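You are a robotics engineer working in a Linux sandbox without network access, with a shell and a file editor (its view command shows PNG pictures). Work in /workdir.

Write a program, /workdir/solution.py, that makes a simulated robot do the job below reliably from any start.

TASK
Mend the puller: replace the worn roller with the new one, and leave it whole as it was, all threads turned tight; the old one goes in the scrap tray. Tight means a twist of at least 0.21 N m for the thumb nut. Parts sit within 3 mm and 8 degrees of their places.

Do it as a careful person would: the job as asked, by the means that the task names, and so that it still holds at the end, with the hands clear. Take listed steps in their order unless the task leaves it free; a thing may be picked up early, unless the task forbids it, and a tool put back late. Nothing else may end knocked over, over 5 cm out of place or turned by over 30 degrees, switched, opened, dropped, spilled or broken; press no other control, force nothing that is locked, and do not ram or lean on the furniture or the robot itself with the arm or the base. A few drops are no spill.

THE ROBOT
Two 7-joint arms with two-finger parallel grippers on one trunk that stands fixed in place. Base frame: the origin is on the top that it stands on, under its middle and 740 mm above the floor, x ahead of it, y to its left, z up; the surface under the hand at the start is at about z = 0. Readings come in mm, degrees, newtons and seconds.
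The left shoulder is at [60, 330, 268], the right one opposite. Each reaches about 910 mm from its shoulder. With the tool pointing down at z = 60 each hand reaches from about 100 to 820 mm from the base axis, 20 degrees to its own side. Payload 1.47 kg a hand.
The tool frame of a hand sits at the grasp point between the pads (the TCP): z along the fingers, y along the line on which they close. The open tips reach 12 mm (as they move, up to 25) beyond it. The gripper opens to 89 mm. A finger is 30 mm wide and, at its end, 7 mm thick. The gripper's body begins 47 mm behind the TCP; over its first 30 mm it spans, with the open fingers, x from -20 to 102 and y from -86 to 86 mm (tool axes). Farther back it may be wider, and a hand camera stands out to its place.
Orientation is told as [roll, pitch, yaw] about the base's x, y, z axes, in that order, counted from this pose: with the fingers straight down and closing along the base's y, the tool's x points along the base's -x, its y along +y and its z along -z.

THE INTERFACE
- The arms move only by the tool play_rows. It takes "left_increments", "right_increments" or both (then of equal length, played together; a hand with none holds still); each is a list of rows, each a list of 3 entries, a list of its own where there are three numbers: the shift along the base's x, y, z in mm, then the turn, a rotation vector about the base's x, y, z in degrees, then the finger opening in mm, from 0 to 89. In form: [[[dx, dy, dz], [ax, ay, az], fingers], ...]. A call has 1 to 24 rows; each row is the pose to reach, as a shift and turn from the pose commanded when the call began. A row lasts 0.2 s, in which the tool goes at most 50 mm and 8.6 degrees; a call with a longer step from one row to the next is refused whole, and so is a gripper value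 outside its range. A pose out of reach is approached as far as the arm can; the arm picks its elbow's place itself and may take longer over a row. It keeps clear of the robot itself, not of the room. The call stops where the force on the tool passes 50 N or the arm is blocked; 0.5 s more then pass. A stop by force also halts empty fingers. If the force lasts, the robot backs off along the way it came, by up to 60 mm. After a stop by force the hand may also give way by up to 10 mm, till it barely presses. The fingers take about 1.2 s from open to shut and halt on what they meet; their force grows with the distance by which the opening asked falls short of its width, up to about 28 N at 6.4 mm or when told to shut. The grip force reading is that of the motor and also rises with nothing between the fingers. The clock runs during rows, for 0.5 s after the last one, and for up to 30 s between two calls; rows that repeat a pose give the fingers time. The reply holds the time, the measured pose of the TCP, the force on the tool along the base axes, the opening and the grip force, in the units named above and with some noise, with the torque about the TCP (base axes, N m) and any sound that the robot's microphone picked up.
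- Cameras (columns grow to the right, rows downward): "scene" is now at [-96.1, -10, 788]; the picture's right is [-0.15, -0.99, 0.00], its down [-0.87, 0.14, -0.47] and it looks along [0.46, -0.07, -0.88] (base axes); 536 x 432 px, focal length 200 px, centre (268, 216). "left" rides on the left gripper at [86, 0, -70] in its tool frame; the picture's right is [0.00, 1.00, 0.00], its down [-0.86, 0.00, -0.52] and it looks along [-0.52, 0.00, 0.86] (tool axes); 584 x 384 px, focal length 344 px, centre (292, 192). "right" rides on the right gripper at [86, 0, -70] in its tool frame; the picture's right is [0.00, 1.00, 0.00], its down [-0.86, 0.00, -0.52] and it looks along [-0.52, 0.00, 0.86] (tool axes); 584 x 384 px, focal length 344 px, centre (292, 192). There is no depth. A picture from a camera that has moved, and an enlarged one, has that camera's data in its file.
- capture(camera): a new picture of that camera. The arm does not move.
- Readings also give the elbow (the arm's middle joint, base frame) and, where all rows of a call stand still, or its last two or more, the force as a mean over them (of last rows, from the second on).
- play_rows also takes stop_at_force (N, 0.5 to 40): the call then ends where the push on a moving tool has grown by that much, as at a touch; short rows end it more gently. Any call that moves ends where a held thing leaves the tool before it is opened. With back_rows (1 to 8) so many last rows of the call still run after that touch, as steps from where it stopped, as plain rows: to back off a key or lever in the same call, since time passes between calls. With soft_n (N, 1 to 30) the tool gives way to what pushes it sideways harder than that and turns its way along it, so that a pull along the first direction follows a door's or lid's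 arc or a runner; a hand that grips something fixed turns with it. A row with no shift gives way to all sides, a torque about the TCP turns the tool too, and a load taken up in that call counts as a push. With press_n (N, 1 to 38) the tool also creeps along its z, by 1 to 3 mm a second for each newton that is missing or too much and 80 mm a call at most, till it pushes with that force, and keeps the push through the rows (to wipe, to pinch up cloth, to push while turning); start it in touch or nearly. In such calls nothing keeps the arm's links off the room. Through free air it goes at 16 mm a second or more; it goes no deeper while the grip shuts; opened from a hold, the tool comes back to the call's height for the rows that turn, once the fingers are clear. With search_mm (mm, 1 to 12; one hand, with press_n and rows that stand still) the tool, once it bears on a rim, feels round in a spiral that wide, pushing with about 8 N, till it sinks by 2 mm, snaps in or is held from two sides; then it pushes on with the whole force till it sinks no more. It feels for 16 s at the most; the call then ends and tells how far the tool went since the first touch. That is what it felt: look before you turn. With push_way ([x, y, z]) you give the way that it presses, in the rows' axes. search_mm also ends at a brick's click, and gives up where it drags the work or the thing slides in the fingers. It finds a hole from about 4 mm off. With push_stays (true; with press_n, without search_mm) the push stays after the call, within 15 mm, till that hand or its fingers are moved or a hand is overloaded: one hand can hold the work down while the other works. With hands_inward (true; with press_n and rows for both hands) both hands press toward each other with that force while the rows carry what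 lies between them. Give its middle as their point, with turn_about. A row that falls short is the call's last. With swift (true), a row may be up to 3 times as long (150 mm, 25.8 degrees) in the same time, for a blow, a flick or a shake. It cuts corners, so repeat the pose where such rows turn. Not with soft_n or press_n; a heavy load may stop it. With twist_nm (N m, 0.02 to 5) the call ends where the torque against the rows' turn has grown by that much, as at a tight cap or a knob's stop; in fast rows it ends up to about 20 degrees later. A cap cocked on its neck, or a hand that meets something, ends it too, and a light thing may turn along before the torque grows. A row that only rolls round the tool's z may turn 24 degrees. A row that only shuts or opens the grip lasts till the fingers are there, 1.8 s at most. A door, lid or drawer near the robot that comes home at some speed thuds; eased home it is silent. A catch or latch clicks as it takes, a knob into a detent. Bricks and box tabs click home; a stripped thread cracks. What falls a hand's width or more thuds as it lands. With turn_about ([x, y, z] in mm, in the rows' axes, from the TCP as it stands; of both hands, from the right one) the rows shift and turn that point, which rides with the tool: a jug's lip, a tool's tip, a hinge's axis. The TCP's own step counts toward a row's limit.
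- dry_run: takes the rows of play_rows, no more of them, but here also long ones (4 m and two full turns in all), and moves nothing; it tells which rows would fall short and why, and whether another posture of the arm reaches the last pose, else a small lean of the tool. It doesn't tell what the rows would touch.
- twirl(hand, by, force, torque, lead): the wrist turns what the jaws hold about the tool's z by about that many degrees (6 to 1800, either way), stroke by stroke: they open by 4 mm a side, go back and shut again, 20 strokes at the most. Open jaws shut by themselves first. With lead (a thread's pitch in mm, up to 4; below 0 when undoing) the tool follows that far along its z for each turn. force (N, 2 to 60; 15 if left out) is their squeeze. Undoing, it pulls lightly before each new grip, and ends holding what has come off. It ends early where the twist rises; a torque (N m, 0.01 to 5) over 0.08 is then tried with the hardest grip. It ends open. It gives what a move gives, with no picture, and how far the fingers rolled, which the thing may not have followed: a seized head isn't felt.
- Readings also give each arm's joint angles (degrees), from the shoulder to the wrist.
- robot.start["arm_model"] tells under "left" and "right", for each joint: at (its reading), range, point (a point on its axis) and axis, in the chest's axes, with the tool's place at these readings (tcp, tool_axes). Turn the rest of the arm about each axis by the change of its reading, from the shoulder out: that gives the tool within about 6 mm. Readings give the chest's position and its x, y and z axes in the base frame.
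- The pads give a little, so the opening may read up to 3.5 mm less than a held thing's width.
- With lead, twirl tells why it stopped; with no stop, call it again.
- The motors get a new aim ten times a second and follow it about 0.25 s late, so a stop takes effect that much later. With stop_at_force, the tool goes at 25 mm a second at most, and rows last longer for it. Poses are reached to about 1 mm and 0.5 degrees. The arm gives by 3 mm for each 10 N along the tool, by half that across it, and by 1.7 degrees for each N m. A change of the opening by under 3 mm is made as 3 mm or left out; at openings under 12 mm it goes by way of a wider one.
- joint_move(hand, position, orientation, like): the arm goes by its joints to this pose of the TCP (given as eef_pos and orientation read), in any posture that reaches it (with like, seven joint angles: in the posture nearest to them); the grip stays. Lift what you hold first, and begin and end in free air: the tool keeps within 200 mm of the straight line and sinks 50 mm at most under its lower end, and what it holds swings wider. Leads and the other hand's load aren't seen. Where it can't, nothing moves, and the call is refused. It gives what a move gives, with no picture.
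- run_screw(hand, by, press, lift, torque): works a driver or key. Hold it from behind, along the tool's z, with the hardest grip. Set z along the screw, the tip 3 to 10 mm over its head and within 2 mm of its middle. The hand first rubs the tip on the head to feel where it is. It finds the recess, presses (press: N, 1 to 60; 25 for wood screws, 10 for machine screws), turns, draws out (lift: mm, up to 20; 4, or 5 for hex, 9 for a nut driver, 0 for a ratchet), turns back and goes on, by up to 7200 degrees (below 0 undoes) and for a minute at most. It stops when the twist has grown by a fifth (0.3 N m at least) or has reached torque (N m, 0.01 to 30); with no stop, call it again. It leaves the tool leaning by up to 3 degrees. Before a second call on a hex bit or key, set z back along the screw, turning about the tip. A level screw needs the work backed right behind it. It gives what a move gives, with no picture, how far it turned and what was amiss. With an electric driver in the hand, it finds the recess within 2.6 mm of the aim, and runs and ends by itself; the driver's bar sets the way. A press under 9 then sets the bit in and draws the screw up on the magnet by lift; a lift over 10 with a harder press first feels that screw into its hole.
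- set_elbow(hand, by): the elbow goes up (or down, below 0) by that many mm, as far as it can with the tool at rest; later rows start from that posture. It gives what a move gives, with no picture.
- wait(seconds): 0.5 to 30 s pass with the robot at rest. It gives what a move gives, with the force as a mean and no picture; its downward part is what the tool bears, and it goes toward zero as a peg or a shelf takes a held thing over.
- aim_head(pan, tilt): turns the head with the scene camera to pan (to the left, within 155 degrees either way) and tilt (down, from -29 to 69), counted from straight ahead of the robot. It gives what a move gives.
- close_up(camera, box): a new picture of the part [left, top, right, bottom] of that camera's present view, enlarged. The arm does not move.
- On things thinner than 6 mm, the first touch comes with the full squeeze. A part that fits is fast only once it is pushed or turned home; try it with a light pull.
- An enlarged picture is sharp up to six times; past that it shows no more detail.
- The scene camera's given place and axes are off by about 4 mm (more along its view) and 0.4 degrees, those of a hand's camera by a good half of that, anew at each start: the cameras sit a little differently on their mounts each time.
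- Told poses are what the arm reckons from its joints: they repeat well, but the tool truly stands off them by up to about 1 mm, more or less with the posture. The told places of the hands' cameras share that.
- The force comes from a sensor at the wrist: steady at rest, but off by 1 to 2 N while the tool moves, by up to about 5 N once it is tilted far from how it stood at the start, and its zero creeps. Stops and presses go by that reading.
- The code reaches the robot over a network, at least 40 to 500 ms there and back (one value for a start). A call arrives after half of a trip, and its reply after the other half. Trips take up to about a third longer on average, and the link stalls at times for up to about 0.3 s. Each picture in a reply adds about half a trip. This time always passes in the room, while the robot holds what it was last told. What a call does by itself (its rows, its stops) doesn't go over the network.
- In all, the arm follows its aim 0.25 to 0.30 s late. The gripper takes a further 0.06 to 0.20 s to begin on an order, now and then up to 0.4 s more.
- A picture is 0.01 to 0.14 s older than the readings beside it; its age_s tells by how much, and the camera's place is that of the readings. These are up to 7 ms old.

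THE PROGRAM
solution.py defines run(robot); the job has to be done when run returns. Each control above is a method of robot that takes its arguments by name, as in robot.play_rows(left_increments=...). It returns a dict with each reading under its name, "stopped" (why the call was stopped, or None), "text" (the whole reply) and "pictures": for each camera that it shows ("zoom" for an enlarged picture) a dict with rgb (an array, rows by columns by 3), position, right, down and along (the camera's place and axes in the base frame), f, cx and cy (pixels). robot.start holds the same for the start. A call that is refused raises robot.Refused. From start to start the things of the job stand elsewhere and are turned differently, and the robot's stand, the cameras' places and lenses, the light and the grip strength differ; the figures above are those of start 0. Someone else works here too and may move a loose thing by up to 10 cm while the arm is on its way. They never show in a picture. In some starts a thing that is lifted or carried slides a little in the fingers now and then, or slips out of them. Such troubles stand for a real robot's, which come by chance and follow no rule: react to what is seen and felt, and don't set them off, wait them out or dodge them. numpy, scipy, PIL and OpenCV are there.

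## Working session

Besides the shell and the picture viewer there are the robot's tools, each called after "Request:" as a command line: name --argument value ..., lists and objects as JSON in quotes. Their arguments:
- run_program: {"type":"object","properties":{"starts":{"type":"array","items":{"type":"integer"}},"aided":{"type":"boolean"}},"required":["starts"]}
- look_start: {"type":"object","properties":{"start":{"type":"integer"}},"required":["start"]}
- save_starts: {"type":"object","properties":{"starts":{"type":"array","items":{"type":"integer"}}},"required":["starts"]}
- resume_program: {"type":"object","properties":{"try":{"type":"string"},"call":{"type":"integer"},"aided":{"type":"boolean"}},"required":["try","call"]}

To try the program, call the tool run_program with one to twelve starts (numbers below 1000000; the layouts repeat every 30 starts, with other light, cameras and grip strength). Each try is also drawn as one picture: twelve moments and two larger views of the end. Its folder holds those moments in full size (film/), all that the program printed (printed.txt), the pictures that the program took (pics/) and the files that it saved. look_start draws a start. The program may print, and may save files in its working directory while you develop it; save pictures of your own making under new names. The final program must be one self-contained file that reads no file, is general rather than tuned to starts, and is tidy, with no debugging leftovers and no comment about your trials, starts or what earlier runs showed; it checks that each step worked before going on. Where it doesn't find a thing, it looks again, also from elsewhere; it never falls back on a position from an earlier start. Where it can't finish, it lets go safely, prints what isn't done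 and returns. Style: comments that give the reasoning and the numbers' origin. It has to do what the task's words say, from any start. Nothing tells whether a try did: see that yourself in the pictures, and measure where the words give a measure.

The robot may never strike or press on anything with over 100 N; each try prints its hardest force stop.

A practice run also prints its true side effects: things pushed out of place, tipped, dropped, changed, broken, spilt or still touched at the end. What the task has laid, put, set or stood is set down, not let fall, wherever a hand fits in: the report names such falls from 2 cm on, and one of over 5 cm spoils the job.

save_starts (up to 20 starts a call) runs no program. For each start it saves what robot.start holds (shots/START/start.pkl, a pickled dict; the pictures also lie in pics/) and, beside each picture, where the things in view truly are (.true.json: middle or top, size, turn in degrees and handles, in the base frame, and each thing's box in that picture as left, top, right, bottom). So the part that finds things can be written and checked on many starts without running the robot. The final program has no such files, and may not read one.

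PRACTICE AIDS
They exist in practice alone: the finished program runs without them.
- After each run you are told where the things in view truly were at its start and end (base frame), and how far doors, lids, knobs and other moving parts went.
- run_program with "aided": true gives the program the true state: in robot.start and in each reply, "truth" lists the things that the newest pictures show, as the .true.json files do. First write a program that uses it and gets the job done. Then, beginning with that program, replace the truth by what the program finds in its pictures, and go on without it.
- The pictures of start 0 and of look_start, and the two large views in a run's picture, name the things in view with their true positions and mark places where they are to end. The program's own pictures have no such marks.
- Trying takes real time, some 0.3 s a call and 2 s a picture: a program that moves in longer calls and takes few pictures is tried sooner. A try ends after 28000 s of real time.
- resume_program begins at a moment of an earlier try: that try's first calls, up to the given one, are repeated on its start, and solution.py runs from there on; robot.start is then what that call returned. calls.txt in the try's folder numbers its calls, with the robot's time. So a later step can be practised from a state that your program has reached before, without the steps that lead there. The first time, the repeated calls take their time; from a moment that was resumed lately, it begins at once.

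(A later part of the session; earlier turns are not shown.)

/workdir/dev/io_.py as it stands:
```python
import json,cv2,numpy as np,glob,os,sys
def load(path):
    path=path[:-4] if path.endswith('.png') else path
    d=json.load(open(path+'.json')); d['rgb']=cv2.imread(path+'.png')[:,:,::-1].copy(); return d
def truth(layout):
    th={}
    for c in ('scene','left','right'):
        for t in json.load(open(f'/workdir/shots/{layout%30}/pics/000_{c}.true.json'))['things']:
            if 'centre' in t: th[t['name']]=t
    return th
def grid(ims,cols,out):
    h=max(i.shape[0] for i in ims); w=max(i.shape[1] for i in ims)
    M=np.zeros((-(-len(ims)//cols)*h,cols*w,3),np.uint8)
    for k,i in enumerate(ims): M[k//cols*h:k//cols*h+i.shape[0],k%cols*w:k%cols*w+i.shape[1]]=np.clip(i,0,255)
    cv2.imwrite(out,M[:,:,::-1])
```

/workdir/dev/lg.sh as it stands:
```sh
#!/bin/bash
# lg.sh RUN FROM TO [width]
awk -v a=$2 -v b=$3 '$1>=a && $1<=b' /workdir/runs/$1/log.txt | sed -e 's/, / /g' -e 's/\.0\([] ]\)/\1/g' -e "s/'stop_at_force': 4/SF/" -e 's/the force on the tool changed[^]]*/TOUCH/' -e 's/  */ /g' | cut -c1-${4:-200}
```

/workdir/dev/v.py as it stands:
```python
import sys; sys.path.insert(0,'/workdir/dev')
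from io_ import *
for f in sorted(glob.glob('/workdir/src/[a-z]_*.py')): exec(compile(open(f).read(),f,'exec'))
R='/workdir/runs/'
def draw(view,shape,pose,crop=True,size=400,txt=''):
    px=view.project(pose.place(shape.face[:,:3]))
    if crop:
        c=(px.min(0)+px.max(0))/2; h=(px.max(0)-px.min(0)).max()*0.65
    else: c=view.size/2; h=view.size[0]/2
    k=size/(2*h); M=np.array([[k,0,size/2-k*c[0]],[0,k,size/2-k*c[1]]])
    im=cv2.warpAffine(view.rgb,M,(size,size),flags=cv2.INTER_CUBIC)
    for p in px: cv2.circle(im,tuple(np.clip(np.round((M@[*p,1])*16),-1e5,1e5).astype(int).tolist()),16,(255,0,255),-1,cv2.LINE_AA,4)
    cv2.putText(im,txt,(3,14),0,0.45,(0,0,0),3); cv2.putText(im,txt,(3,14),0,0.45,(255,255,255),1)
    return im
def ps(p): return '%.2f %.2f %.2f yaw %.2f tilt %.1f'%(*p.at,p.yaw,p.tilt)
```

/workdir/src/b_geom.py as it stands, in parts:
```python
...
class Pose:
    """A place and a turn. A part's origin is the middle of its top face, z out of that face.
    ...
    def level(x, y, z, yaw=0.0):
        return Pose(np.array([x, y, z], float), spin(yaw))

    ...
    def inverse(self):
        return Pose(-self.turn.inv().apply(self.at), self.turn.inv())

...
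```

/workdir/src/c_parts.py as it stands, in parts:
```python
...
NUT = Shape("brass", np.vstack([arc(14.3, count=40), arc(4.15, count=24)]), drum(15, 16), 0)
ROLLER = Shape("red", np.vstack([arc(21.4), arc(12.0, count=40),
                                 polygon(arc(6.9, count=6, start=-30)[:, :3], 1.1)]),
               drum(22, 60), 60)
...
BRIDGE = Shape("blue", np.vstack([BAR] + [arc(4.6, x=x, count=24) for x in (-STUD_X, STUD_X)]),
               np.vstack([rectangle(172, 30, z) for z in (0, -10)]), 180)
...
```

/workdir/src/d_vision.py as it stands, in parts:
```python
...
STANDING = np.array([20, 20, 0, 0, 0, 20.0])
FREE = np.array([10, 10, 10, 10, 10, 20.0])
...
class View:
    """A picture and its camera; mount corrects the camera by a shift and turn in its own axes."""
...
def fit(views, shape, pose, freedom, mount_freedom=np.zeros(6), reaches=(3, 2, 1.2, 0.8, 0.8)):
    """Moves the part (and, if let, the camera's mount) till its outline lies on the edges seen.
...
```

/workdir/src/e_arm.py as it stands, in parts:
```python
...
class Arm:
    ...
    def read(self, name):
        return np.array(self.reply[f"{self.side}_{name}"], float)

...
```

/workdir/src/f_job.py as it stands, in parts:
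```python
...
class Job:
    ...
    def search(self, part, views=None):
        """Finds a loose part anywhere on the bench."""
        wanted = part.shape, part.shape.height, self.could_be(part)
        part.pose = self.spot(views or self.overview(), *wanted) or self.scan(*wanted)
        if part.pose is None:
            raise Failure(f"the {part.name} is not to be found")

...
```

```bash
cd /workdir; dev/lg.sh 015_start3 78 86 300; echo; dev/lg.sh 015_start2 162 171 300; echo;  dev/lg.sh 015_start12 118 160 230
```

```text
 78 140.6 play r 10 [0 0 0.8] [0 0 230] 0 -> [179.1 181.3 129.6] [0.2 0.2 11.8] F [-1.7 2.6 -0.1] M 0.01 w 27.6 j7 -90.4 
 79 143.6 play r 12 [0 0 12] [0 0 0] 0 {SF.0} -> [181.4 180.9 141.4] [-0.1 0.1 11.5] F [0.4 0 -0.6] M 0.01 w 27.6 j7 -91 
 79 143.6 >> put_down ( right thumb nut)
 80 143.6 dry right right hand would fall short: row 2 3 4 5 6 7 8 9 10 11 12 (row 2: the arm would meet the other arm; short by 5 mm and 6 degrees; another posture of the arm reaches the last pose)
 81 143.6 dry right right hand would fall short: row 3 (row 3: the arm would meet the other arm; short by 10 mm and 6 degrees; another posture of the arm reaches the last pose)
 82 143.6 dry right right hand would fall short: row 2 3 4 5 6 7 8 9 (row 2: the arm would meet the other arm; short by 14 mm and 14 degrees; another posture of the arm reaches the last pose)
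 83 143.6 dry right every row is in reach
 83 143.6 << free_place ( right thumb nut) = <280.00 220.00 27.50 y-66.8 t0.0>
 84 145.1 play r 2 [0 0 38.5] [-0 -0 -0] 0 -> [180.8 180.5 180.1] [-0.1 0.1 11.5] F [0.2 0.4 -0.9] M 0.01 w 27.6 j7 -93.2 
 84 145.1 land [ 0.39 -0.82 0.1 ]
 85 146.1 play r 10 [99.5 38.9 -0] [0 -0 -78.5] 0 -> [194.3 187.4 180.5] [-0.2 0.1 0.6] F [0.2 0 -1] M 0 w 27.6 j7 -84.5 ['right hand out of reach approached as far as the arm can: row 2 (row 2: the arm would meet the other arm; short by 7 mm and 5 degrees)']
 85 146.1 !! go Failure('the right arm does not reach [280. 220. 180.]')
 85 146.1 !! put_down Failure('the right arm does not reach [280. 220. 180.]')
 85 146.1 !! unscrew Failure('the right arm does not reach [280. 220. 180.]')

 162 330.3 play r 20 [-0 -0 -127.9] [0 0 0] 0 {SF.0} -> [354.6 -159.6 57.2] [0.1 0.1 -94.7] F [-0.1 -0.4 0.3] M 0.01 w 43.3 j7 -41.9 ["stopped in row 18 (right hand): TOUCH]
 162 330.3 << sink (right 57.00 12 5) = 0.20
 162 330.3 >> let_go ( right worn roller)
 163 331.7 play r 1 [0 0 0] [0 0 0] 64 -> [354.5 -159.5 57.1] [0.1 0.1 -94.7] F [0 -0.1 -0.1] M 0.01 w 63.6 j7 -41.9 
 164 333.4 play r 4 [-0 -0 122.8] [0 -0 0] 64 -> [355.2 -159.8 180.1] [0.1 0.1 -94.7] F [0 0.1 0.2] M 0 w 63.6 j7 -33.3 
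 164 333.4 land [ 0.6 -0.2 0.1]
 164 333.4 >> fit_new_roller ()
 164 333.4 >> offer ( new roller)
 164 333.4 >> pick ( new roller)
 165 333.4 dry right right hand would fall short: row 10 11 (row 10: the arm would meet the other arm; short by 34 mm and 10 degrees; no clear posture reaches the last pose from here; it does with the tool turned by [-6 14 0] de
 166 335.2 play r 5 [0 0 150] [0 -0 0] 64 -> [354.6 -159.9 330.6] [0.1 0.2 -94.6] F [-0.1 -0.1 -0.2] M 0 w 63.6 j7 -34 
 166 335.2 land [-0.18 -0.24 0.6 ]
 167 339.3 play r 17 [-94.6 -360.3 -0.2] [0.1 0.2 -128.9] 64 -> [259.9 -519.7 329.7] [-0.2 -0.3 136.5] F [0.1 -0.1 0.1] M 0 w 63.6 j7 40.9 
 167 339.3 land [-0.2 0.3 -0.3]
 168 339.3 dry left left hand would fall short: row 9 (row 9: joint 2 4 at its end (1 is at the shoulder); short by 33 mm and 0 degrees; another posture of the arm reaches the last pose)
 169 339.3 dry right right hand would fall short: row 12 13 (row 12: the arm would meet the other arm; short by 34 mm and 1 degrees; no clear posture reaches the last pose from here; it does with the tool turned by [15 -2 0] deg
 170 339.3 dry left left hand would fall short: row 9 (row 9: joint 2 4 at its end (1 is at the shoulder); short by 33 mm and 0 degrees; another posture of the arm reaches the last pose)
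 170 339.3 !! best_grasp Failure('no hand can get at the new roller')
 170 339.3 !! pick Failure('no hand can get at the new roller')
 170 339.3 !! offer Failure('no hand can get at the new roller')
 170 339.3 !! fit_new_roller Failure('no hand can get at the new roller')

 118 217.8 play r 1 [0 0 0] [0 0 0] 40 -> [329.7 -111.6 124.1] [0.1 0 -25.5] F [0.4 0.1 -0.1] M 0.02 w 40 j7 -123 
 119 220.4 play r 10 [0 0 0] [0 0 -230] 40 -> [330.7 -112.2 124.3] [-0.1 -0.2 103.4] F [0.1 0.2 -0.1] M 0.01 w 40 j7 88.3 
 120 221.8 play r 1 [0 0 0] [0 0 0] 0 -> [330.2 -112.3 124.2] [0 -0.1 103.9] F [-2.5 0.2 0.2] M 0.04 w 28.8 j7 88 
 121 224.4 play r 10 [0 0 0.8] [0 0 230] 0 -> [329.7 -111.6 124.8] [0.1 0 -26] F [-3 3.7 -0.3] M 0.01 w 27.6 j7 -122.2 
 122 226 play r 1 [0 0 0] [0 0 0] 40 -> [329.7 -111.6 124.7] [0.1 -0.1 -25.7] F [0.2 0.3 -0.2] M 0.01 w 40 j7 -122.5 
 123 228.6 play r 10 [0 0 0] [0 0 -230] 40 -> [330.3 -112.4 125.5] [-0.1 -0.1 103.6] F [0.2 -0.2 -0.1] M 0.01 w 40 j7 88.9 
 124 230 play r 1 [0 0 0] [0 0 0] 0 -> [330.1 -112.3 125.5] [0 -0.1 103.8] F [-0.9 -0.2 0.1] M 0.03 w 28.8 j7 88.8 
 125 232.8 play r 10 [0 0 0.8] [0 0 230] 0 -> [329.7 -111.5 125.6] [0.2 -0.1 -25.6] F [-1.6 3.5 -0.4] M -0.02 w 27.6 j7 -121.7 
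 126 234 play r 1 [0 0 0] [0 0 0] 40 -> [331 -111.9 126.5] [0.2 -0.1 -26] F [0.2 0 -0.2] M 0.02 w 40 j7 -121.4 
 127 236.6 play r 10 [0 0 0] [0 0 -230] 40 -> [330.5 -112.2 126.4] [0 -0.2 103.7] F [0.2 0.2 -0.4] M 0.01 w 40 j7 89.4 
 128 238 play r 1 [0 0 0] [0 0 0] 0 -> [330.1 -112.3 126.3] [0.1 -0.3 103.8] F [-1.3 0 0.1] M 0.03 w 28.8 j7 89.4 
 129 240.6 play r 10 [0 0 0.8] [0 0 230] 0 -> [329.4 -111.4 127] [0.2 0 -25.8] F [-3.3 3 1.6] M -0.02 w 27.6 j7 -122 
 130 242.2 play r 1 [0 0 0] [0 0 0] 40 -> [329.4 -111.4 126.9] [0.2 -0.1 -25.6] F [0.2 0.4 -0.2] M 0 w 40 j7 -122.2 
 131 244.8 play r 10 [0 0 -0] [0 0 -230] 40 -> [330.5 -112.7 127.6] [0 -0.2 103.7] F [0.2 0 -0.2] M 0.01 w 40 j7 90.5 
 132 246.2 play r 1 [0 0 0] [0 0 0] 0 -> [330.4 -112.7 127.5] [0 -0.2 103.7] F [-0.6 0.2 -0.2] M 0.01 w 28.8 j7 90.5 
 133 248.9 play r 10 [0 0 0.8] [0 0 230] 0 -> [329.4 -111.5 128.1] [0 0 -25.7] F [-3.2 3 1.4] M -0.02 w 27.6 j7 -121.2 
 134 250.5 play r 1 [0 0 0] [0 0 0] 40 -> [329.3 -111.5 128] [0 0 -25.4] F [0.3 0.3 0] M 0.01 w 40 j7 -121.6 
 135 253.1 play r 10 [0 0 0] [0 0 -230] 40 -> [330.2 -112 127.9] [0.1 -0.3 103.5] F [0.3 0.5 0.2] M 0.01 w 40 j7 92.2 
 136 254.5 play r 1 [0 0 0] [0 0 0] 0 -> [330.1 -111.9 128.1] [0.2 -0.3 103.6] F [0.1 0.6 0.3] M 0.01 w 28.4 j7 92.2 
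 137 257.1 play r 10 [0 0 0.8] [0 0 230] 0 -> [329.4 -111.4 128.9] [0.2 0 -25.8] F [-3.4 3 1.3] M -0.02 w 28 j7 -120.7 
 138 258.4 play r 12 [0 0 12] [0 0 0] 0 {SF.0} -> [329.4 -111.4 128.9] [0.2 0 -25.6] F [0 0.8 0.2] M 0.04 w 28 j7 -121 ["stopped in row 3 (right hand): TOUCH]
 139 259.6 play r 1 [0 0 0] [0 0 0] 40 -> [330.4 -112.5 128.9] [0.2 0 -26.1] F [-0.1 0.5 0] M 0.01 w 40 j7 -120.6 
 140 262.2 play r 10 [0 0 -0.2] [0 0 -230.4] 40 -> [330.3 -112 128.7] [0 -0.3 103.4] F [0 0.5 -0.1] M 0 w 40 j7 94 
 141 263 play r 1 [1.1 -0.8 0] [0 -0.2 -0.2] 40 -> [331.5 -112.8 128.9] [0 -0.3 103.1] F [0 0.2 0] M 0.01 w 40 j7 94.2 
 141 263 land [ 1.03 -0.64 0.21]
 142 264.2 play r 1 [0 0 0] [0 0 0] 0 -> [330.3 -113.1 128.3] [-0.1 -0.2 103.3] F [-2.8 0.1 1] M 0.04 w 28.8 j7 94.1 
 143 266.8 play r 10 [0 0 0.8] [0 0 230] 0 -> [328.9 -111.3 128.6] [-0.1 0.3 -26.2] F [-8.4 5.8 -0.3] M 0 w 27.6 j7 -120.3 
 144 268.4 play r 12 [0 0 12] [0 0 0] 0 {SF.0} -> [329.2 -111.5 130.4] [-0.1 0.5 -25.6] F [-3.7 2.9 0] M 0 w 27.6 j7 -121.1 ["stopped in row 5 (right hand): TOUCH]
 145 270.1 play r 1 [0 0 0] [0 0 0] 40 -> [329.1 -111.3 130.2] [0 0.5 -25.4] F [0.4 0.3 -0.4] M 0.01 w 40 j7 -121.3 
 146 272.7 play r 10 [0 0 -1.4] [0 0 -230.3] 40 -> [331.6 -112.7 128.9] [-0.1 -0.2 102.6] F [-0.3 0.4 0.2] M 0 w 40 j7 93.2 
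 147 273.5 play r 1 [1.3 -0.7 0] [0.5 0.2 -0.2] 40 -> [333 -113.4 129.1] [-0.2 -0.2 102.9] F [0.2 0.3 0.1] M 0.01 w 40 j7 92.9 
 147 273.5 land [ 2.53 -1.24 0.1 ]
 148 274.9 play r 1 [0 0 0] [0 0 0] 0 -> [330.7 -113.1 128.6] [0.1 -0.8 103] F [-5.4 0.4 1] M 0.01 w 27.6 j7 92.3 
 149 277.5 play r 10 [0 0 0.8] [0 0 230] 0 -> [329.5 -111.7 129.2] [-0.2 -0.1 -27] F [-6.4 5.3 -0.2] M 0 w 27.6 j7 -119.4 
 150 279 play r 12 [0 0 12] [0 0 0] 0 {SF.0} -> [329.7 -111.8 130.2] [-0.2 0 -27] F [-0.2 1.2 -0.5] M 0 w 27.6 j7 -119.5 ["stopped in row 5 (right hand): TOUCH]
 151 280.2 play r 1 [0 0 0] [0 0 0] 40 -> [329.7 -111.8 130.2] [-0.2 0 -27] F [0.2 0.5 0.1] M 0 w 40 j7 -119.5 
 152 282.8 play r 10 [0 0 -1.2] [0 0 -229] 40 -> [329.8 -111.8 129.6] [-0.2 0 103.7] F [0.5 0.3 -0.5] M 0 w 40 j7 93.2 
 153 283.6 play r 1 [0.8 -0.4 0] [-0 0.2 -0.1] 40 -> [330.8 -111.8 129.5] [-0.2 0 103.8] F [0.3 0.6 0] M 0.01 w 40 j7 93.2 
 153 283.6 land [0.33 0.36 0.5 ]
 154 284.8 play r 1 [0 0 0] [0 0 0] 0 -> [330.5 -111.8 129.3] [-0.1 0 103.8] F [-1.4 0.6 0.1] M 0 w 28 j7 93.2 
 155 287.4 play r 10 [0 0 0.8] [0 0 230] 0 -> [330.3 -112.2 130.1] [0.4 -0.1 -26.2] F [-0.8 1.8 0.2] M 0 w 28 j7 -120.1 
 156 290.4 play r 12 [0 0 12] [0 0 0] 0 {SF.0} -> [330.6 -112.7 142.2] [0.3 -0.2 -26.4] F [0.1 -0.1 -0.9] M 0 w 28 j7 -120.1 
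 156 290.4 >> put_down ( right thumb nut)
 157 290.4 dry right every row is in reach
 157 290.4 << free_place ( right thumb nut) = <200.00 60.00 27.50 y-64.8 t0.0>
 158 291.6 play r 2 [-0 -0 38.1] [-0 0 -0] 0 -> [330.4 -112.4 180.3] [0.3 -0.1 -26.4] F [0.1 0.5 -0.8] M 0.01 w 28 j7 -120.5 
 158 291.6 land [-0.17 -0.35 0.3 ]
 159 294 play r 7 [-130.5 172.2 -0.1] [-0 0.1 -38.5] 0 -> [200.1 60.2 180.5] [-0.2 -0.1 -64.6] F [0.3 0 -0.3] M 0.01 w 0 j7 -51.9 ['heard: thud' 'stopped in row 7 (right hand): the held thing left the tool; the commanded pose is n
 159 294 !! go Dropped()
 159 294 !! put_down Dropped()
 159 294 !! unscrew Dropped()
```

```bash
cd /workdir; grep -h "stopped in" runs/015_start12/log.txt | tail -2 | sed 's/.*j7//'; grep -n -E "fit |in_hand|sink|>> |thud|capture.*[0-9]" runs/015_start0/log.txt | awk '$2>150' | sed -e 's/^[0-9]*: *//' -e 's/  */ /g' | cut -c1-170 | grep -v -E "let_go|put_down|reach_down|>> (pick|offer)" | head -75
```

```text
 -119.5 ["stopped in row 5 (right hand): the force on the tool changed by as much as was asked; the commanded pose now lies on the row's line, as far along as t"]
 -51.9 ['heard: thud', 'stopped in row 7 (right hand): the held thing left the tool; the commanded pose is now the measured one']
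158 306.1 << sink (right 27.50 12 4) = 0.20
160 308.9 >> take_bridge_off ()
160 308.9 >> lift_off ( bridge 30)
163 314.8 << sink (right 111.00 5) = -0.40
169 331.1 << sink (right 27.00 12 4) = 0.20
171 334.0 >> scrap_worn_roller ()
173 336.6 capture {'camera': 'right'} bearing bridge [301.0, 240.0, 5.0] y-158.0 t0; thumb nut [181.0, 1.0, 8.0] y91.0 t0; thumb nut [201.0, 121.0, 8.0] y-131.0 t0
174 336.6 >> lift_off ( worn roller 75)
178 342.8 << sink (right 75.00 5) = 0.10
183 351.9 capture {'camera': 'right'} worn roller [357.0, -260.0, 156.0] y-94.0 t0
183 351.9 fit TRAY <358.70 -262.45 40.00 y86.1 t0.0> q0.83 
184 360.3 << sink (right 57.00 12 5) = 0.60
186 362.9 >> fit_new_roller ()
189 365.2 capture {'camera': 'right'} worn roller [357.0, -260.0, 34.0] y-94.0 t0
189 365.2 fit ROLLER <220.41 -88.96 60.00 y54.4 t0.0> q1.00 
190 365.2 fit ROLLER <220.43 -89.03 60.00 y54.5 t0.0> q0.98 
192 370.0 << sink (right 105.00) = 0.00
193 370.0 fit ROLLER <220.52 -89.29 60.00 y53.8 t0.0> q0.99 
194 370.0 fit ROLLER <220.61 -89.43 60.00 y54.9 t0.0> q0.89 
196 374.7 << sink (right 53.00 5) = -0.60
199 376.7 fit ROLLER <219.76 -89.50 60.20 y-65.4 t0.3> q0.87 
199 376.7 << in_hand ( right new roller <0.00 0.00 7.00 y0.0 t0.0>) = <-0.65 -0.75 7.00 y-0.4 t0.0>
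203 380.8 capture {'camera': 'right'} new roller [330.0, 33.0, 130.0] y-30.0 t0
204 380.8 fit ROLLER <328.87 32.84 159.80 y-90.7 t0.0> q0.90 
204 380.8 << in_hand ( right new roller <-0.65 -0.75 7.00 y-0.4 t0.0>) = <-0.24 -0.73 7.00 y-1.0 t0.0>
205 384.4 << sink (right 130.00 12) = 0.10
206 389.9 << sink (right 75.00 28 3) = 0.20
208 392.6 >> fit_bridge ()
212 396.5 capture {'camera': 'right'} new roller [330.0, 33.0, 52.0] y-30.0 t0
212 396.5 fit BRIDGE <300.17 240.66 10.00 y-157.7 t0.3> q1.00 
214 403.3 << sink (right 55.00) = -0.10
215 403.3 fit BRIDGE <299.48 240.58 10.00 y-157.6 t0.3> q1.00 
217 406.9 << sink (right 27.00 5) = 0.30
219 408.4 fit BRIDGE <299.52 240.95 10.30 y-157.6 t0.2> q0.99 
219 408.4 << in_hand ( right bridge <0.00 0.00 -17.00 y0.0 t0.0>) = <0.25 -1.07 -17.00 y-0.0 t0.0>
223 413.7 capture {'camera': 'right'} bearing bridge [330.0, 11.0, 121.0] y-90.0 t0
223 413.7 fit BRIDGE <328.57 10.75 126.60 y-89.7 t0.2> q0.99 
223 413.7 << in_hand ( right bridge <0.25 -1.07 -17.00 y-0.0 t0.0>) = <-0.10 -0.73 -17.00 y-0.0 t0.0>
224 418.6 << sink (right 111.00 30 3) = 0.20
226 421.1 >> screw_on ( thumb nut)
229 422.8 capture {'camera': 'right'} bearing bridge [330.0, 11.0, 89.0] y-90.0 t0
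229 422.8 fit NUT <180.07 0.05 16.00 y-113.8 t0.1> q1.00 
231 429.2 << sink (right 61.00) = -0.10
232 429.2 fit NUT <179.66 -0.03 16.00 y-115.8 t0.1> q1.00 
234 432.9 << sink (right 27.50 5) = 0.10
236 434.6 capture {'camera': 'right'} thumb nut [180.0, 1.0, 8.0] y92.0 t0
237 434.6 fit NUT <178.56 0.21 16.10 y-103.7 t0.2> q0.94 
237 434.6 << in_hand ( right thumb nut <0.00 0.00 -11.50 y0.0 t0.0>) = <0.36 -1.21 -11.50 y6.3 t0.0>
241 440.7 capture {'camera': 'right'} thumb nut [328.0, 83.0, 124.0] y-166.0 t0
242 440.7 fit NUT <328.20 83.02 131.20 y-10.6 t0.1> q0.97 
242 440.7 << in_hand ( right thumb nut <0.36 -1.21 -11.50 y6.3 t0.0>) = <0.21 -0.03 -11.50 y-2.4 t0.0>
246 454.6 << sink (right 27.50 12 4) = 0.00
251 458.4 capture {'camera': 'right'} thumb nut [181.0, 1.0, 8.0] y92.0 t0
251 458.4 >> search ( thumb nut)
251 458.4 >> overview ()
256 466.1 >> spot ( (view view) NUT 16.00 fn)
257 466.1 fit NUT <198.69 120.70 16.00 y-6.5 t0.0> q1.00 
257 466.1 fit NUT <188.21 119.79 16.00 y-5.3 t0.0> q0.69 
257 466.1 fit NUT <193.89 111.41 16.00 y0.7 t0.0> q0.64 
258 466.1 fit NUT <198.70 120.71 16.00 y-2.6 t0.0> q1.00 
258 466.1 fit NUT <188.24 119.80 16.00 y0.7 t0.0> q0.69 
258 466.1 fit NUT <194.42 111.06 16.00 y0.4 t0.0> q0.66 
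258 466.1 >> scan ( NUT 16.00 fn)
261 468.4 fit NUT <179.87 -1.54 16.00 y1.1 t0.0> q0.98 
264 473.2 fit NUT <180.45 0.79 16.00 y-3.8 t0.0> q1.00 
266 479.6 << sink (right 61.00) = 0.10
267 479.6 fit NUT <179.78 0.82 16.00 y1.2 t0.0> q0.98 
269 483.3 << sink (right 27.50 5) = 0.40
271 484.7 capture {'camera': 'right'} thumb nut [180.0, 1.0, 8.0] y91.0 t0
272 484.7 fit NUT <179.19 1.08 16.40 y-130.7 t0.3> q0.98 
272 484.7 << in_hand ( right thumb nut <0.00 0.00 -11.50 y0.0 t0.0>) = <0.19 -1.03 -11.50 y-11.8 t0.1>
276 491.0 capture {'camera': 'right'} thumb nut [329.0, 83.0, 124.0] y-158.0 t1
277 491.0 fit NUT <327.40 82.60 132.30 y-28.9 t0.1> q1.00 
277 491.0 << in_hand ( right thumb nut <0.19 -1.03 -11.50 y-11.8 t0.1>) = <-1.05 -0.45 -11.50 y-20.7 t0.1>
281 504.8 << sink (right 27.50 12 4) = 0.00
```

View /workdir/runs/015_start12/film.png

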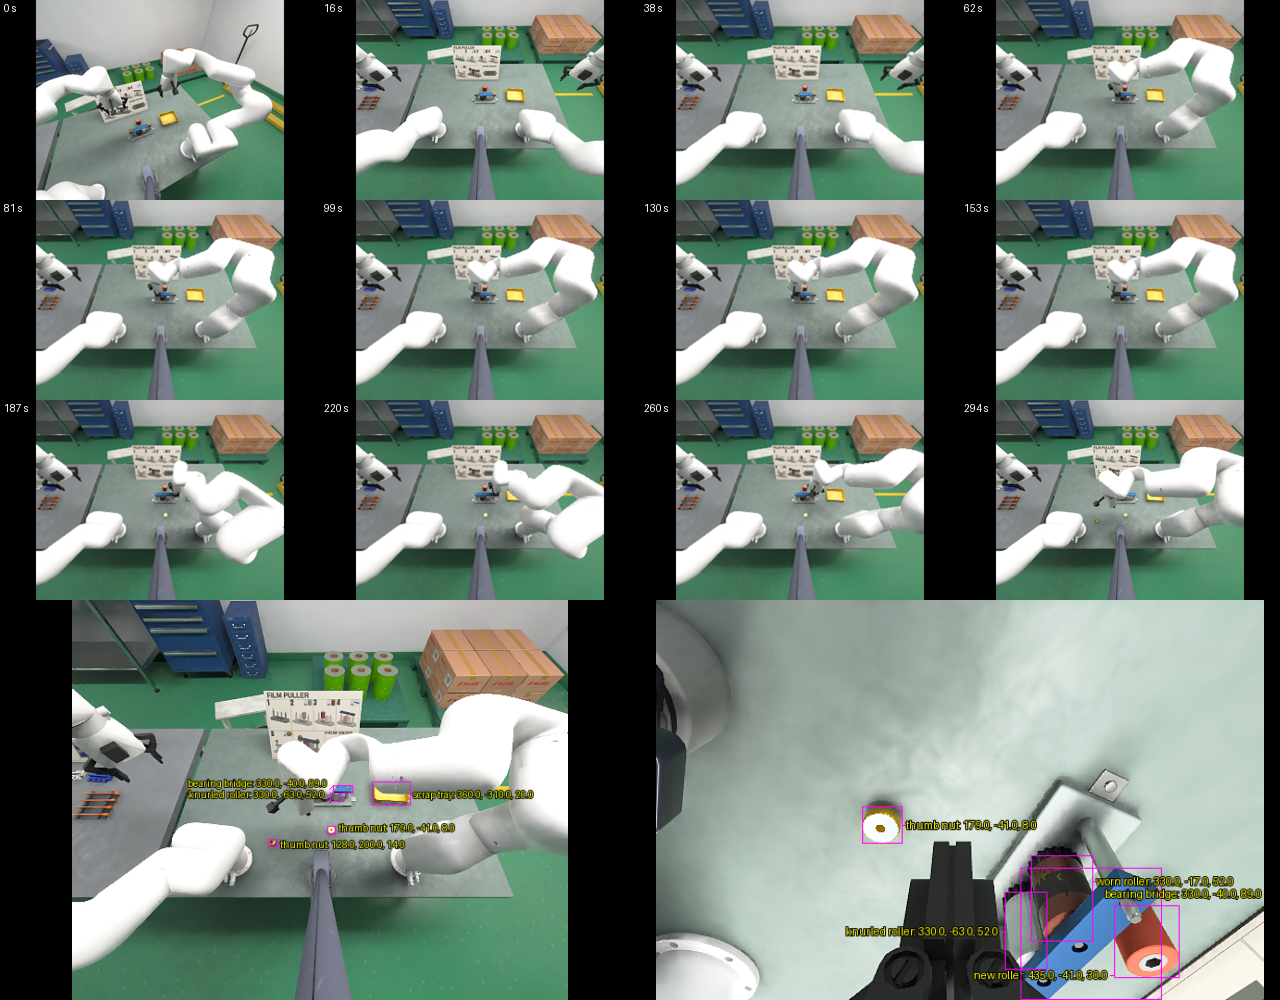

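```bash
cd /workdir; cat > dev/t5.py <<'E'
from v import *
import re,pickle
np.set_printoptions(precision=2,suppress=True,linewidth=200)
st=pickle.load(open('/workdir/shots/0/start.pkl','rb'))
def campose(p): return Pose(np.array(p['position']),Rotation.from_matrix(np.array([p['right'],p['down'],p['along']]).T))
for s in range(0,30,6):
  st=pickle.load(open(f'/workdir/shots/{s}/start.pkl','rb'))
  for h in ('left','right'):
    H=Pose(np.array(st[h+'_eef_pos']),Rotation.from_euler('xyz',st[h+'_orientation'],degrees=True))
    C=H.inverse()*campose(st['pictures'][h]); print(s,h,C.at,C.turn.as_euler('xyz',degrees=True))
mount=np.array([-2.42,-0.09,1.4,-0.21,-0.24,-0.18])
log=open(R+'015_start0/log.txt').read().split('\n')
last=None;ims=[]
for l in log:
    m=re.search(r'-> \[(.*?)\]',l)
    if m: last=np.array(eval(m.group(1)))
    if '<< in_hand' in l:
        n=int(l.split()[0]); shape,hold=(NUT,11.5) if 'nut' in l else (ROLLER,-7) if 'roller' in l else (BRIDGE,17)
        f=glob.glob(R+f'015_start0/pics/{n:03d}_*.png')[0]; p=load(f); v=View(p,mount)
        H=campose(p)*C.inverse()
        g=H*Pose.level(0,0,-hold)
        a,_,q=fit([v],shape,g,STANDING); b,_,q2=fit([v],shape,a,FREE)
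        b=H.inverse()*b
        print(n,shape.colour,'cam-reading',H.at-last,p['age_s'],'standing',ps(H.inverse()*a),'%.2f'%q,'| free',b.at,b.turn.as_rotvec(degrees=True)[:2],'%.2f'%q2)
        ims.append(draw(v,shape,a))
grid(ims[:8],4,'/workdir/view/a.png')
E
python dev/t5.py
```

```text
0 left [-85.7  -1.3  70.2] [148.91   0.01  90.02]
0 right [-86.2    0.63  70.5 ] [148.89   0.11  90.01]
6 left [-85.   -0.6  70.4] [148.86  -0.04  90.05]
6 right [-86.1   -0.05  70.4 ] [148.85  -0.05  90.07]
12 left [-85.78   0.75  70.45] [148.88  -0.02  90.07]
12 right [-85.48  -0.5   70.85] [148.89  -0.03  90.03]
18 left [-85.9    1.08  70.4 ] [148.89  -0.06  90.07]
18 right [-85.18  -0.4   70.35] [148.91   0.    90.01]
24 left [-84.4   0.   70.5] [149.    -0.02  90.02]
24 right [-86.18  -0.15  70.25] [149.05  -0.08  89.97]Traceback (most recent call last):
  File "/workdir/dev/t5.py", line 19, in <module>
    f=glob.glob(R+f'015_start0/pics/{n:03d}_*.png')[0]; p=load(f); v=View(p,mount)
      ~~~~~~~~~~~~~~~~~~~~~~~~~~~~~~~~~~~~~~~~~~~~~^^^
IndexError: list index out of range
```

View /workdir/view/a.png

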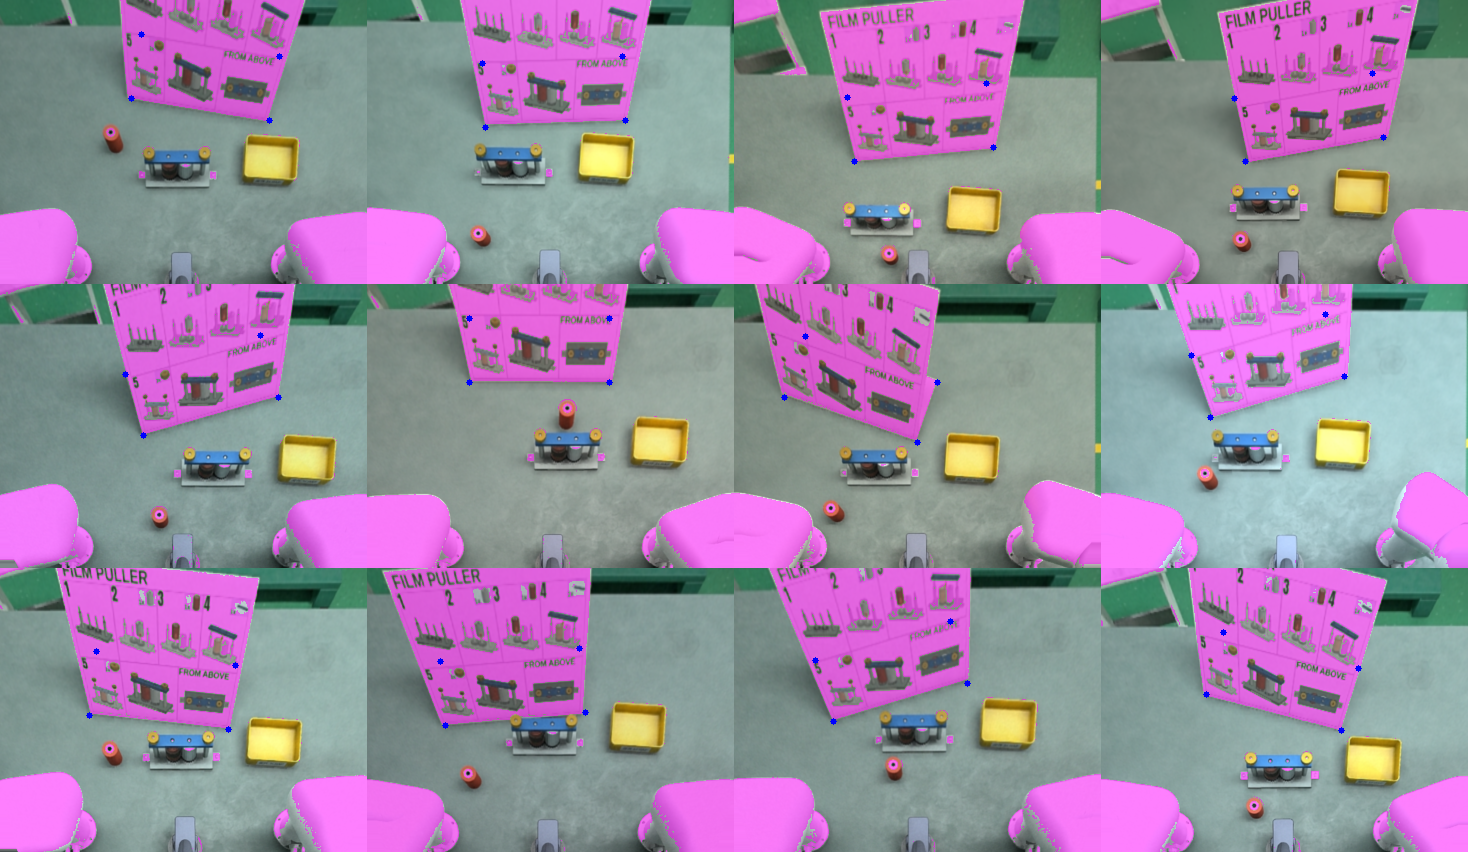

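```bash
cd /workdir; ls runs/015_start0/pics | grep png | tr '\n' ' '; sed -n 195,201p runs/015_start0/calls.txt; cat > dev/t5.py <<'E'
from v import *
import re,pickle
np.set_printoptions(precision=2,suppress=True,linewidth=200)
def campose(p): return Pose(np.array(p['position']),Rotation.from_matrix(np.array([p['right'],p['down'],p['along']]).T))
run=sys.argv[1]
log=open(R+run+'/log.txt').read().split('\n')
last={}
for l in log:
    m=re.search(r'play (\w).*-> (\[.*?\]) (\[.*?\])',l)
    if m: last[m.group(1)]=Pose(np.array(eval(m.group(2))),Rotation.from_euler('xyz',eval(m.group(3)),degrees=True))
    m=re.search(r"capture {'camera': '(left|right)",l)
    if m:
        n=int(l.split()[0]); h=m.group(1); fs=glob.glob(R+run+f'/pics/{n:03d}_{h}.png')
        if not fs: continue
        p=load(fs[0]); H=last[h[0]]; C=H.inverse()*campose(p); d=C.at-[-86,0,70]
        print(n,h,ps(H),'tool',d,'base',H.turn.apply(d),C.turn.as_euler('xyz',degrees=True),p['age_s'])
E
python dev/t5.py 015_start0 | head -40
```

```text
000_left.png 000_right.png 000_scene.png 008_scene.png 009_zoom.png 010_zoom.png 011_zoom.png 012_zoom.png 017_left.png 020_left.png 024_left.png 031_right.png 034_right.png 038_right.png 208_right.png 209_zoom.png 219_right.png 225_right.png 226_zoom.png 229_right.png 230_zoom.png 235_right.png 236_zoom.png 240_right.png 241_zoom.png 250_right.png 253_right.png 257_right.png 262_right.png 268_right.png 271_right.png 276_right.png 277_zoom.png 281_right.png 282_zoom.png 292_right.png 296_scene.png 297_zoom.png 298_zoom.png 299_zoom.png 302_right.png 305_right.png 308_right.png 312_right.png 313_zoom.png 318_right.png 319_zoom.png 328_right.png 331_right.png 336_right.png 337_zoom.png 341_right.png 342_zoom.png 351_right.png 355_right.png 359_right.png 360_zoom.png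 364_right.png 365_zoom.png 375_right.png 378_right.png 382_right.png 383_zoom.png 387_right.png 388_zoom.png 398_right.png 402_scene.png 403_zoom.png 404_zoom.png 405_zoom.png 408_right.png 411_right.png 414_right.png 418_right.png 419_zoom.png 423_right.png 424_zoom.png 195 371.2 s play_rows
196 374.7 s play_rows
197 376.7 s play_rows
198 376.7 s capture
199 376.8 s close_up
200 378.3 s play_rows
201 379.9 s play_rows
17 left 328.80 11.10 190.10 yaw 90.10 tilt 0.1 tool [84.55 85.48  1.05] base [-85.63  84.4    0.9 ] [149.1    0.1   -0.04] 0.045
20 left 328.90 11.10 189.80 yaw -179.80 tilt 0.0 tool [86.1 86.8  0.9] base [-85.8 -87.1   0.9] [148.95   0.05  -0.  ] 0.03
31 right 329.00 10.90 189.80 yaw 0.00 tilt 0.2 tool [170.78   0.95   1.65] base [170.78   0.96   1.35] [148.81   0.11 -89.81] 0.032
219 right 300.20 240.10 27.30 yaw -157.60 tilt 0.2 tool [187.92 406.38 151.74] base [ -18.49 -446.88  153.1 ] [148.91  -0.09 153.97] 0.032
229 right 180.60 0.30 180.30 yaw -110.10 tilt 0.4 tool [ 95.74   7.83 -74.6 ] base [-25.62 -92.02 -75.3 ] [148.62   0.2  134.63] 0.034
271 right 180.20 0.70 27.90 yaw -118.90 tilt 0.3 tool [  1.8  -13.4   33.46] base [-12.56   4.74  33.5 ] [148.69  -0.08  98.88] 0.047
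276 right 328.50 82.90 143.80 yaw -8.20 tilt 0.0 tool [ -32.47  -19.19 -115.5 ] base [ -34.88  -14.37 -115.5 ] [148.97   0.06 -11.78] 0.03
308 right 180.20 -0.10 180.20 yaw -109.80 tilt 0.1 tool [  -0.64   13.43 -118.68] base [  12.65   -3.87 -118.7 ] [148.63  -0.11  80.88] 0.02
```

```bash
cd /workdir; cat >> dev/v.py <<'E'
import re
np.set_printoptions(precision=2,suppress=True,linewidth=200)
def campose(p): return Pose(np.array(p['position']),Rotation.from_matrix(np.array([p['right'],p['down'],p['along']]).T))
def shots(run):
    """(call number, file, last poses by side, following log lines) for each picture of a run"""
    files=[f for f in sorted(glob.glob(R+run+'/pics/*.png'),key=lambda f:int(os.path.basename(f).split('_')[0])) if not os.path.basename(f).startswith('000_')]
    last={};out=[]
    for l in open(R+run+'/log.txt').read().split('\n'):
        m=re.search(r'(?:play|twir) (\w).*-> (\[.*?\]) (\[.*?\])',l)
        if m: last[m.group(1)]=Pose(np.array(eval(m.group(2))),Rotation.from_euler('xyz',eval(m.group(3)),degrees=True))
        if re.search(r"^ *\d+ +[\d.]+ +(capture|close_up) ",l) and len(out)<len(files): out.append((int(l.split()[0]),files[len(out)],dict(last),[l]))
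        elif out: out[-1][3].append(l)
    return out
E
cat > dev/t5.py <<'E'
from v import *
for n,f,last,_ in shots(sys.argv[1]):
    h=f[:-4].split('_')[-1]
    if h in('left','right'):
        p=load(f); H=last[h[0]]; C=H.inverse()*campose(p); d=C.at-[-86,0,70]
        print(n,h[0],ps(H),'tool',d,'base',H.turn.apply(d)[:2],C.turn.as_euler('xyz',degrees=True))
E
python dev/t5.py 015_start0 | head -28
```

```text
14 l 328.80 10.70 190.20 yaw 0.00 tilt 0.1 tool [ 0.28 -1.2   0.65] base [ 0.28 -1.2 ] [148.9    0.1   90.06]
17 l 328.80 11.10 190.10 yaw 90.10 tilt 0.1 tool [-0.8  -0.27  0.6 ] base [ 0.27 -0.8 ] [148.95  -0.05  90.1 ]
20 l 328.90 11.10 189.80 yaw -179.80 tilt 0.0 tool [0.3 1.3 0.4] base [-0.3 -1.3] [148.86  -0.04  90.01]
25 r 328.40 11.50 190.60 yaw -179.80 tilt 0.1 tool [ 0.62 -0.18  0.85] base [-0.62  0.18] [148.81   0.01  89.99]
28 r 328.90 10.90 190.00 yaw -89.80 tilt 0.2 tool [ 0.02 -0.05  0.35] base [-0.04 -0.02] [148.85   0.04  89.99]
31 r 329.00 10.90 189.80 yaw 0.00 tilt 0.2 tool [-0.12  0.56  0.15] base [-0.12  0.56] [148.86   0.06  90.  ]
173 r 328.90 32.10 179.20 yaw -90.00 tilt 0.1 tool [-0.28 -0.4   0.35] base [-0.4   0.28] [148.81   0.03  90.06]
183 r 356.30 -259.80 179.60 yaw -93.70 tilt 0.1 tool [-0.03 -0.46  0.65] base [-0.46  0.06] [148.83   0.04  90.07]
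189 r 219.40 -89.70 180.10 yaw -65.50 tilt 0.1 tool [-0.09  0.07  0.35] base [0.02 0.11] [148.9    0.1   90.05]
193 r 220.50 -89.30 105.00 yaw -65.50 tilt 0.2 tool [ 0.07 -0.4   0.3 ] base [-0.34 -0.23] [148.85   0.06  90.03]
198 r 220.70 -89.80 53.20 yaw -65.00 tilt 0.3 tool [-0.19 -0.1   0.4 ] base [-0.17  0.13] [148.82   0.07  90.02]
203 r 329.60 32.60 152.80 yaw -89.70 tilt 0.0 tool [-0.   -0.15  0.5 ] base [-0.15  0.  ] [148.83   0.03  89.99]
212 r 300.90 239.90 179.30 yaw -157.60 tilt 0.4 tool [ 0.52 -1.02  1.06] base [-0.88  0.74] [148.81  -0.07  90.02]
215 r 299.50 240.60 54.90 yaw -157.60 tilt 0.2 tool [ 0.26 -0.13  0.6 ] base [-0.29  0.02] [148.84  -0.01  90.04]
219 r 300.20 240.10 27.30 yaw -157.60 tilt 0.2 tool [ 0.57 -0.69  0.5 ] base [-0.79  0.42] [148.84   0.01  90.08]
223 r 329.30 10.60 143.60 yaw -89.70 tilt 0.2 tool [ 0.05 -0.15  0.5 ] base [-0.15 -0.05] [148.84   0.09  90.03]
229 r 180.60 0.30 180.30 yaw -110.10 tilt 0.4 tool [ 0.29 -0.76  0.5 ] base [-0.82 -0.02] [148.79  -0.15  89.94]
232 r 179.80 -0.10 60.90 yaw -110.10 tilt 0.1 tool [ 0.14 -0.08  0.65] base [-0.13 -0.11] [148.82  -0.02  90.08]
236 r 179.80 0.10 27.60 yaw -110.00 tilt 0.2 tool [ 0.1  -0.63  0.4 ] base [-0.63  0.12] [148.77   0.06  90.02]
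241 r 328.00 83.10 142.70 yaw -8.20 tilt 0.1 tool [-0.17  0.49  0.7 ] base [-0.1   0.51] [148.84   0.03  90.03]
251 r 179.70 0.10 179.80 yaw -110.00 tilt 0.1 tool [ 0.16 -0.52  0.55] base [-0.54  0.03] [148.82  -0.01  90.08]
261 r 200.20 -400.10 329.40 yaw 153.70 tilt 0.5 tool [ 1.08 -0.48  0.76] base [-0.76  0.91] [148.79  -0.07  90.07]
264 r 179.20 -1.20 179.90 yaw -118.90 tilt 0.2 tool [-0.2  -0.54  0.5 ] base [-0.37  0.44] [148.8    0.02  90.04]
267 r 180.90 0.90 61.10 yaw -119.00 tilt 0.2 tool [-0.2  -0.81  0.7 ] base [-0.61  0.57] [148.81  -0.01  90.08]
271 r 180.20 0.70 27.90 yaw -118.90 tilt 0.3 tool [ 0.14 -0.56  0.6 ] base [-0.56  0.14] [148.82   0.    90.06]
276 r 328.50 82.90 143.80 yaw -8.20 tilt 0.0 tool [ 0.13 -0.05  0.4 ] base [ 0.12 -0.07] [148.87   0.02  90.01]
286 r 180.00 -0.20 180.30 yaw -109.90 tilt 0.1 tool [ 0.17 -0.61  0.25] base [-0.63  0.05] [148.8   -0.02  90.09]
289 r 179.40 0.50 60.60 yaw -109.80 tilt 0.1 tool [ 0.21 -0.02  0.85] base [-0.09 -0.19] [148.89  -0.04  90.02]
```

```bash
cd /workdir; cat > dev/t6.py <<'E'
from v import *
for run in sys.argv[1:]:
  S=shots(run); log=open(R+run+'/log.txt').read().split('\n'); rows=[]
  for n,f,last,ls in S:
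    h=f[:-4].split('_')[-1]
    if h in('left','right'):
        i=log.index(ls[0]); j=i-1
        while 'play' not in log[j] or ' 1 [0.0, 0.0, 0.0] [0.0, 0.0, 0.0] ' in log[j]: j-=1
        if 'land' not in log[j+1]: continue
        land=np.array(re.findall(r'-?\d+\.\d*',log[j+1].split('land')[1]),float)
        p=load(f); H=last[h[0]]; C=H.inverse()*campose(p); d=H.turn.apply(C.at-[-86,0,70.5])
        rows.append(np.r_[land,d,land+d]); 
        if len(rows)<14: print(n,h[0],H.at.round(),'land',land,'off',d,'sum',land+d)
  rows=np.array(rows); print(run,len(rows),'mean',rows.mean(0),'sd',rows.std(0))
E
python dev/t6.py 015_start0 015_start2 015_start12
```

```text
14 l [329.  11. 190.] land [ 0.01 -0.41  0.2 ] off [ 0.28 -1.2   0.15] sum [ 0.29 -1.61  0.35]
17 l [329.  11. 190.] land [ 0.01 -0.01  0.1 ] off [ 0.27 -0.8   0.1 ] sum [ 0.28 -0.81  0.2 ]
20 l [329.  11. 190.] land [ 0.11 -0.01 -0.2 ] off [-0.3 -1.3 -0.1] sum [-0.19 -1.31 -0.3 ]
25 r [328.  12. 191.] land [-0.39  0.39  0.6 ] off [-0.62  0.18  0.35] sum [-1.01  0.57  0.95]
28 r [329.  11. 190.] land [ 0.11 -0.21  0.  ] off [-0.05 -0.02 -0.15] sum [ 0.06 -0.23 -0.15]
31 r [329.  11. 190.] land [ 0.21 -0.21 -0.2 ] off [-0.12  0.55 -0.35] sum [ 0.09  0.34 -0.55]
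173 r [329.  32. 179.] land [-0.09 -0.77 -0.8 ] off [-0.4   0.28 -0.15] sum [-0.49 -0.49 -0.95]
183 r [ 356. -260.  180.] land [-0.23 -0.44 -0.4 ] off [-0.46  0.06  0.15] sum [-0.69 -0.38 -0.25]
189 r [219. -90. 180.] land [-0.72 -0.18  0.1 ] off [ 0.02  0.11 -0.15] sum [-0.7  -0.07 -0.05]
203 r [330.  33. 153.] land [-0.15  0.37 -0.2 ] off [-0.15  0.    0.  ] sum [-0.3   0.37 -0.2 ]
212 r [301. 240. 179.] land [-0.1 -0.2 -0.6] off [-0.87  0.74  0.55] sum [-0.97  0.54 -0.05]
223 r [329.  11. 144.] land [-0.8   0.48  0.6 ] off [-0.15 -0.05  0.  ] sum [-0.95  0.43  0.6 ]
229 r [181.   0. 180.] land [ 0.3 -0.2  0.3] off [-0.82 -0.01  0.  ] sum [-0.52 -0.21  0.3 ]
015_start0 28 mean [-0.16 -0.06 -0.05 -0.29  0.08  0.04 -0.45  0.02 -0.02] sd [0.36 0.43 0.38 0.35 0.48 0.2  0.41 0.64 0.39]
14 l [334. 111. 190.] land [-0.15  0.37  0.2 ] off [-0.89 -0.25 -0.25] sum [-1.04  0.12 -0.05]
17 l [334. 111. 190.] land [ 0.15 -0.03  0.1 ] off [-1.45  0.25  0.  ] sum [-1.3   0.22  0.1 ]
20 l [334. 111. 190.] land [ 0.15  0.37 -0.1 ] off [-1.67 -0.1  -0.65] sum [-1.52  0.27 -0.75]
26 r [334. 110. 190.] land [ 0.25 -0.23  0.1 ] off [-0.15  0.55 -0.4 ] sum [ 0.1   0.32 -0.3 ]
29 r [334. 111. 190.] land [0.65 0.27 0.4 ] off [-0.08  0.01 -0.3 ] sum [0.57 0.28 0.1 ]
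32 r [333. 111. 190.] land [-0.35  0.47  0.5 ] off [ 1.12  0.12 -0.25] sum [0.77 0.59 0.25]
151 r [330. 132. 179.] land [-0.2  -0.92 -0.7 ] off [0.65 0.22 0.05] sum [ 0.45 -0.7  -0.65]
161 r [ 354. -160.  180.] land [-0.5   0.13 -0.2 ] off [0.79 0.16 0.1 ] sum [ 0.29  0.29 -0.1 ]
015_start2 8 mean [ 0.    0.05  0.04 -0.21  0.12 -0.21 -0.21  0.17 -0.17] sd [0.35 0.43 0.35 0.98 0.23 0.24 0.86 0.35 0.34]
15 l [330. -45. 190.] land [-0.37 -0.37  0.2 ] off [-0.   1.  -0.4] sum [-0.37  0.63 -0.2 ]
18 l [330. -45. 190.] land [-0.07 -0.27 -0.1 ] off [-0.15  1.5  -0.4 ] sum [-0.22  1.23 -0.5 ]
21 l [330. -44. 190.] land [0.13 0.13 0.5 ] off [-0.25  0.77 -0.4 ] sum [-0.12  0.9   0.1 ]
26 r [330. -44. 190.] land [-0.57  0.03 -0.3 ] off [-0.42 -0.7  -0.35] sum [-0.99 -0.67 -0.65]
29 r [330. -44. 190.] land [-0.07  0.33  0.1 ] off [ 0.4 -0.8  0.2] sum [ 0.33 -0.47  0.3 ]
32 r [331. -45. 190.] land [ 0.63 -0.37  0.3 ] off [ 0.6  -0.52  0.  ] sum [ 1.23 -0.89  0.3 ]
015_start12 6 mean [-0.05 -0.09  0.12  0.03  0.21 -0.22 -0.02  0.12 -0.11] sd [0.38 0.27 0.26 0.36 0.91 0.24 0.68 0.83 0.37]
```

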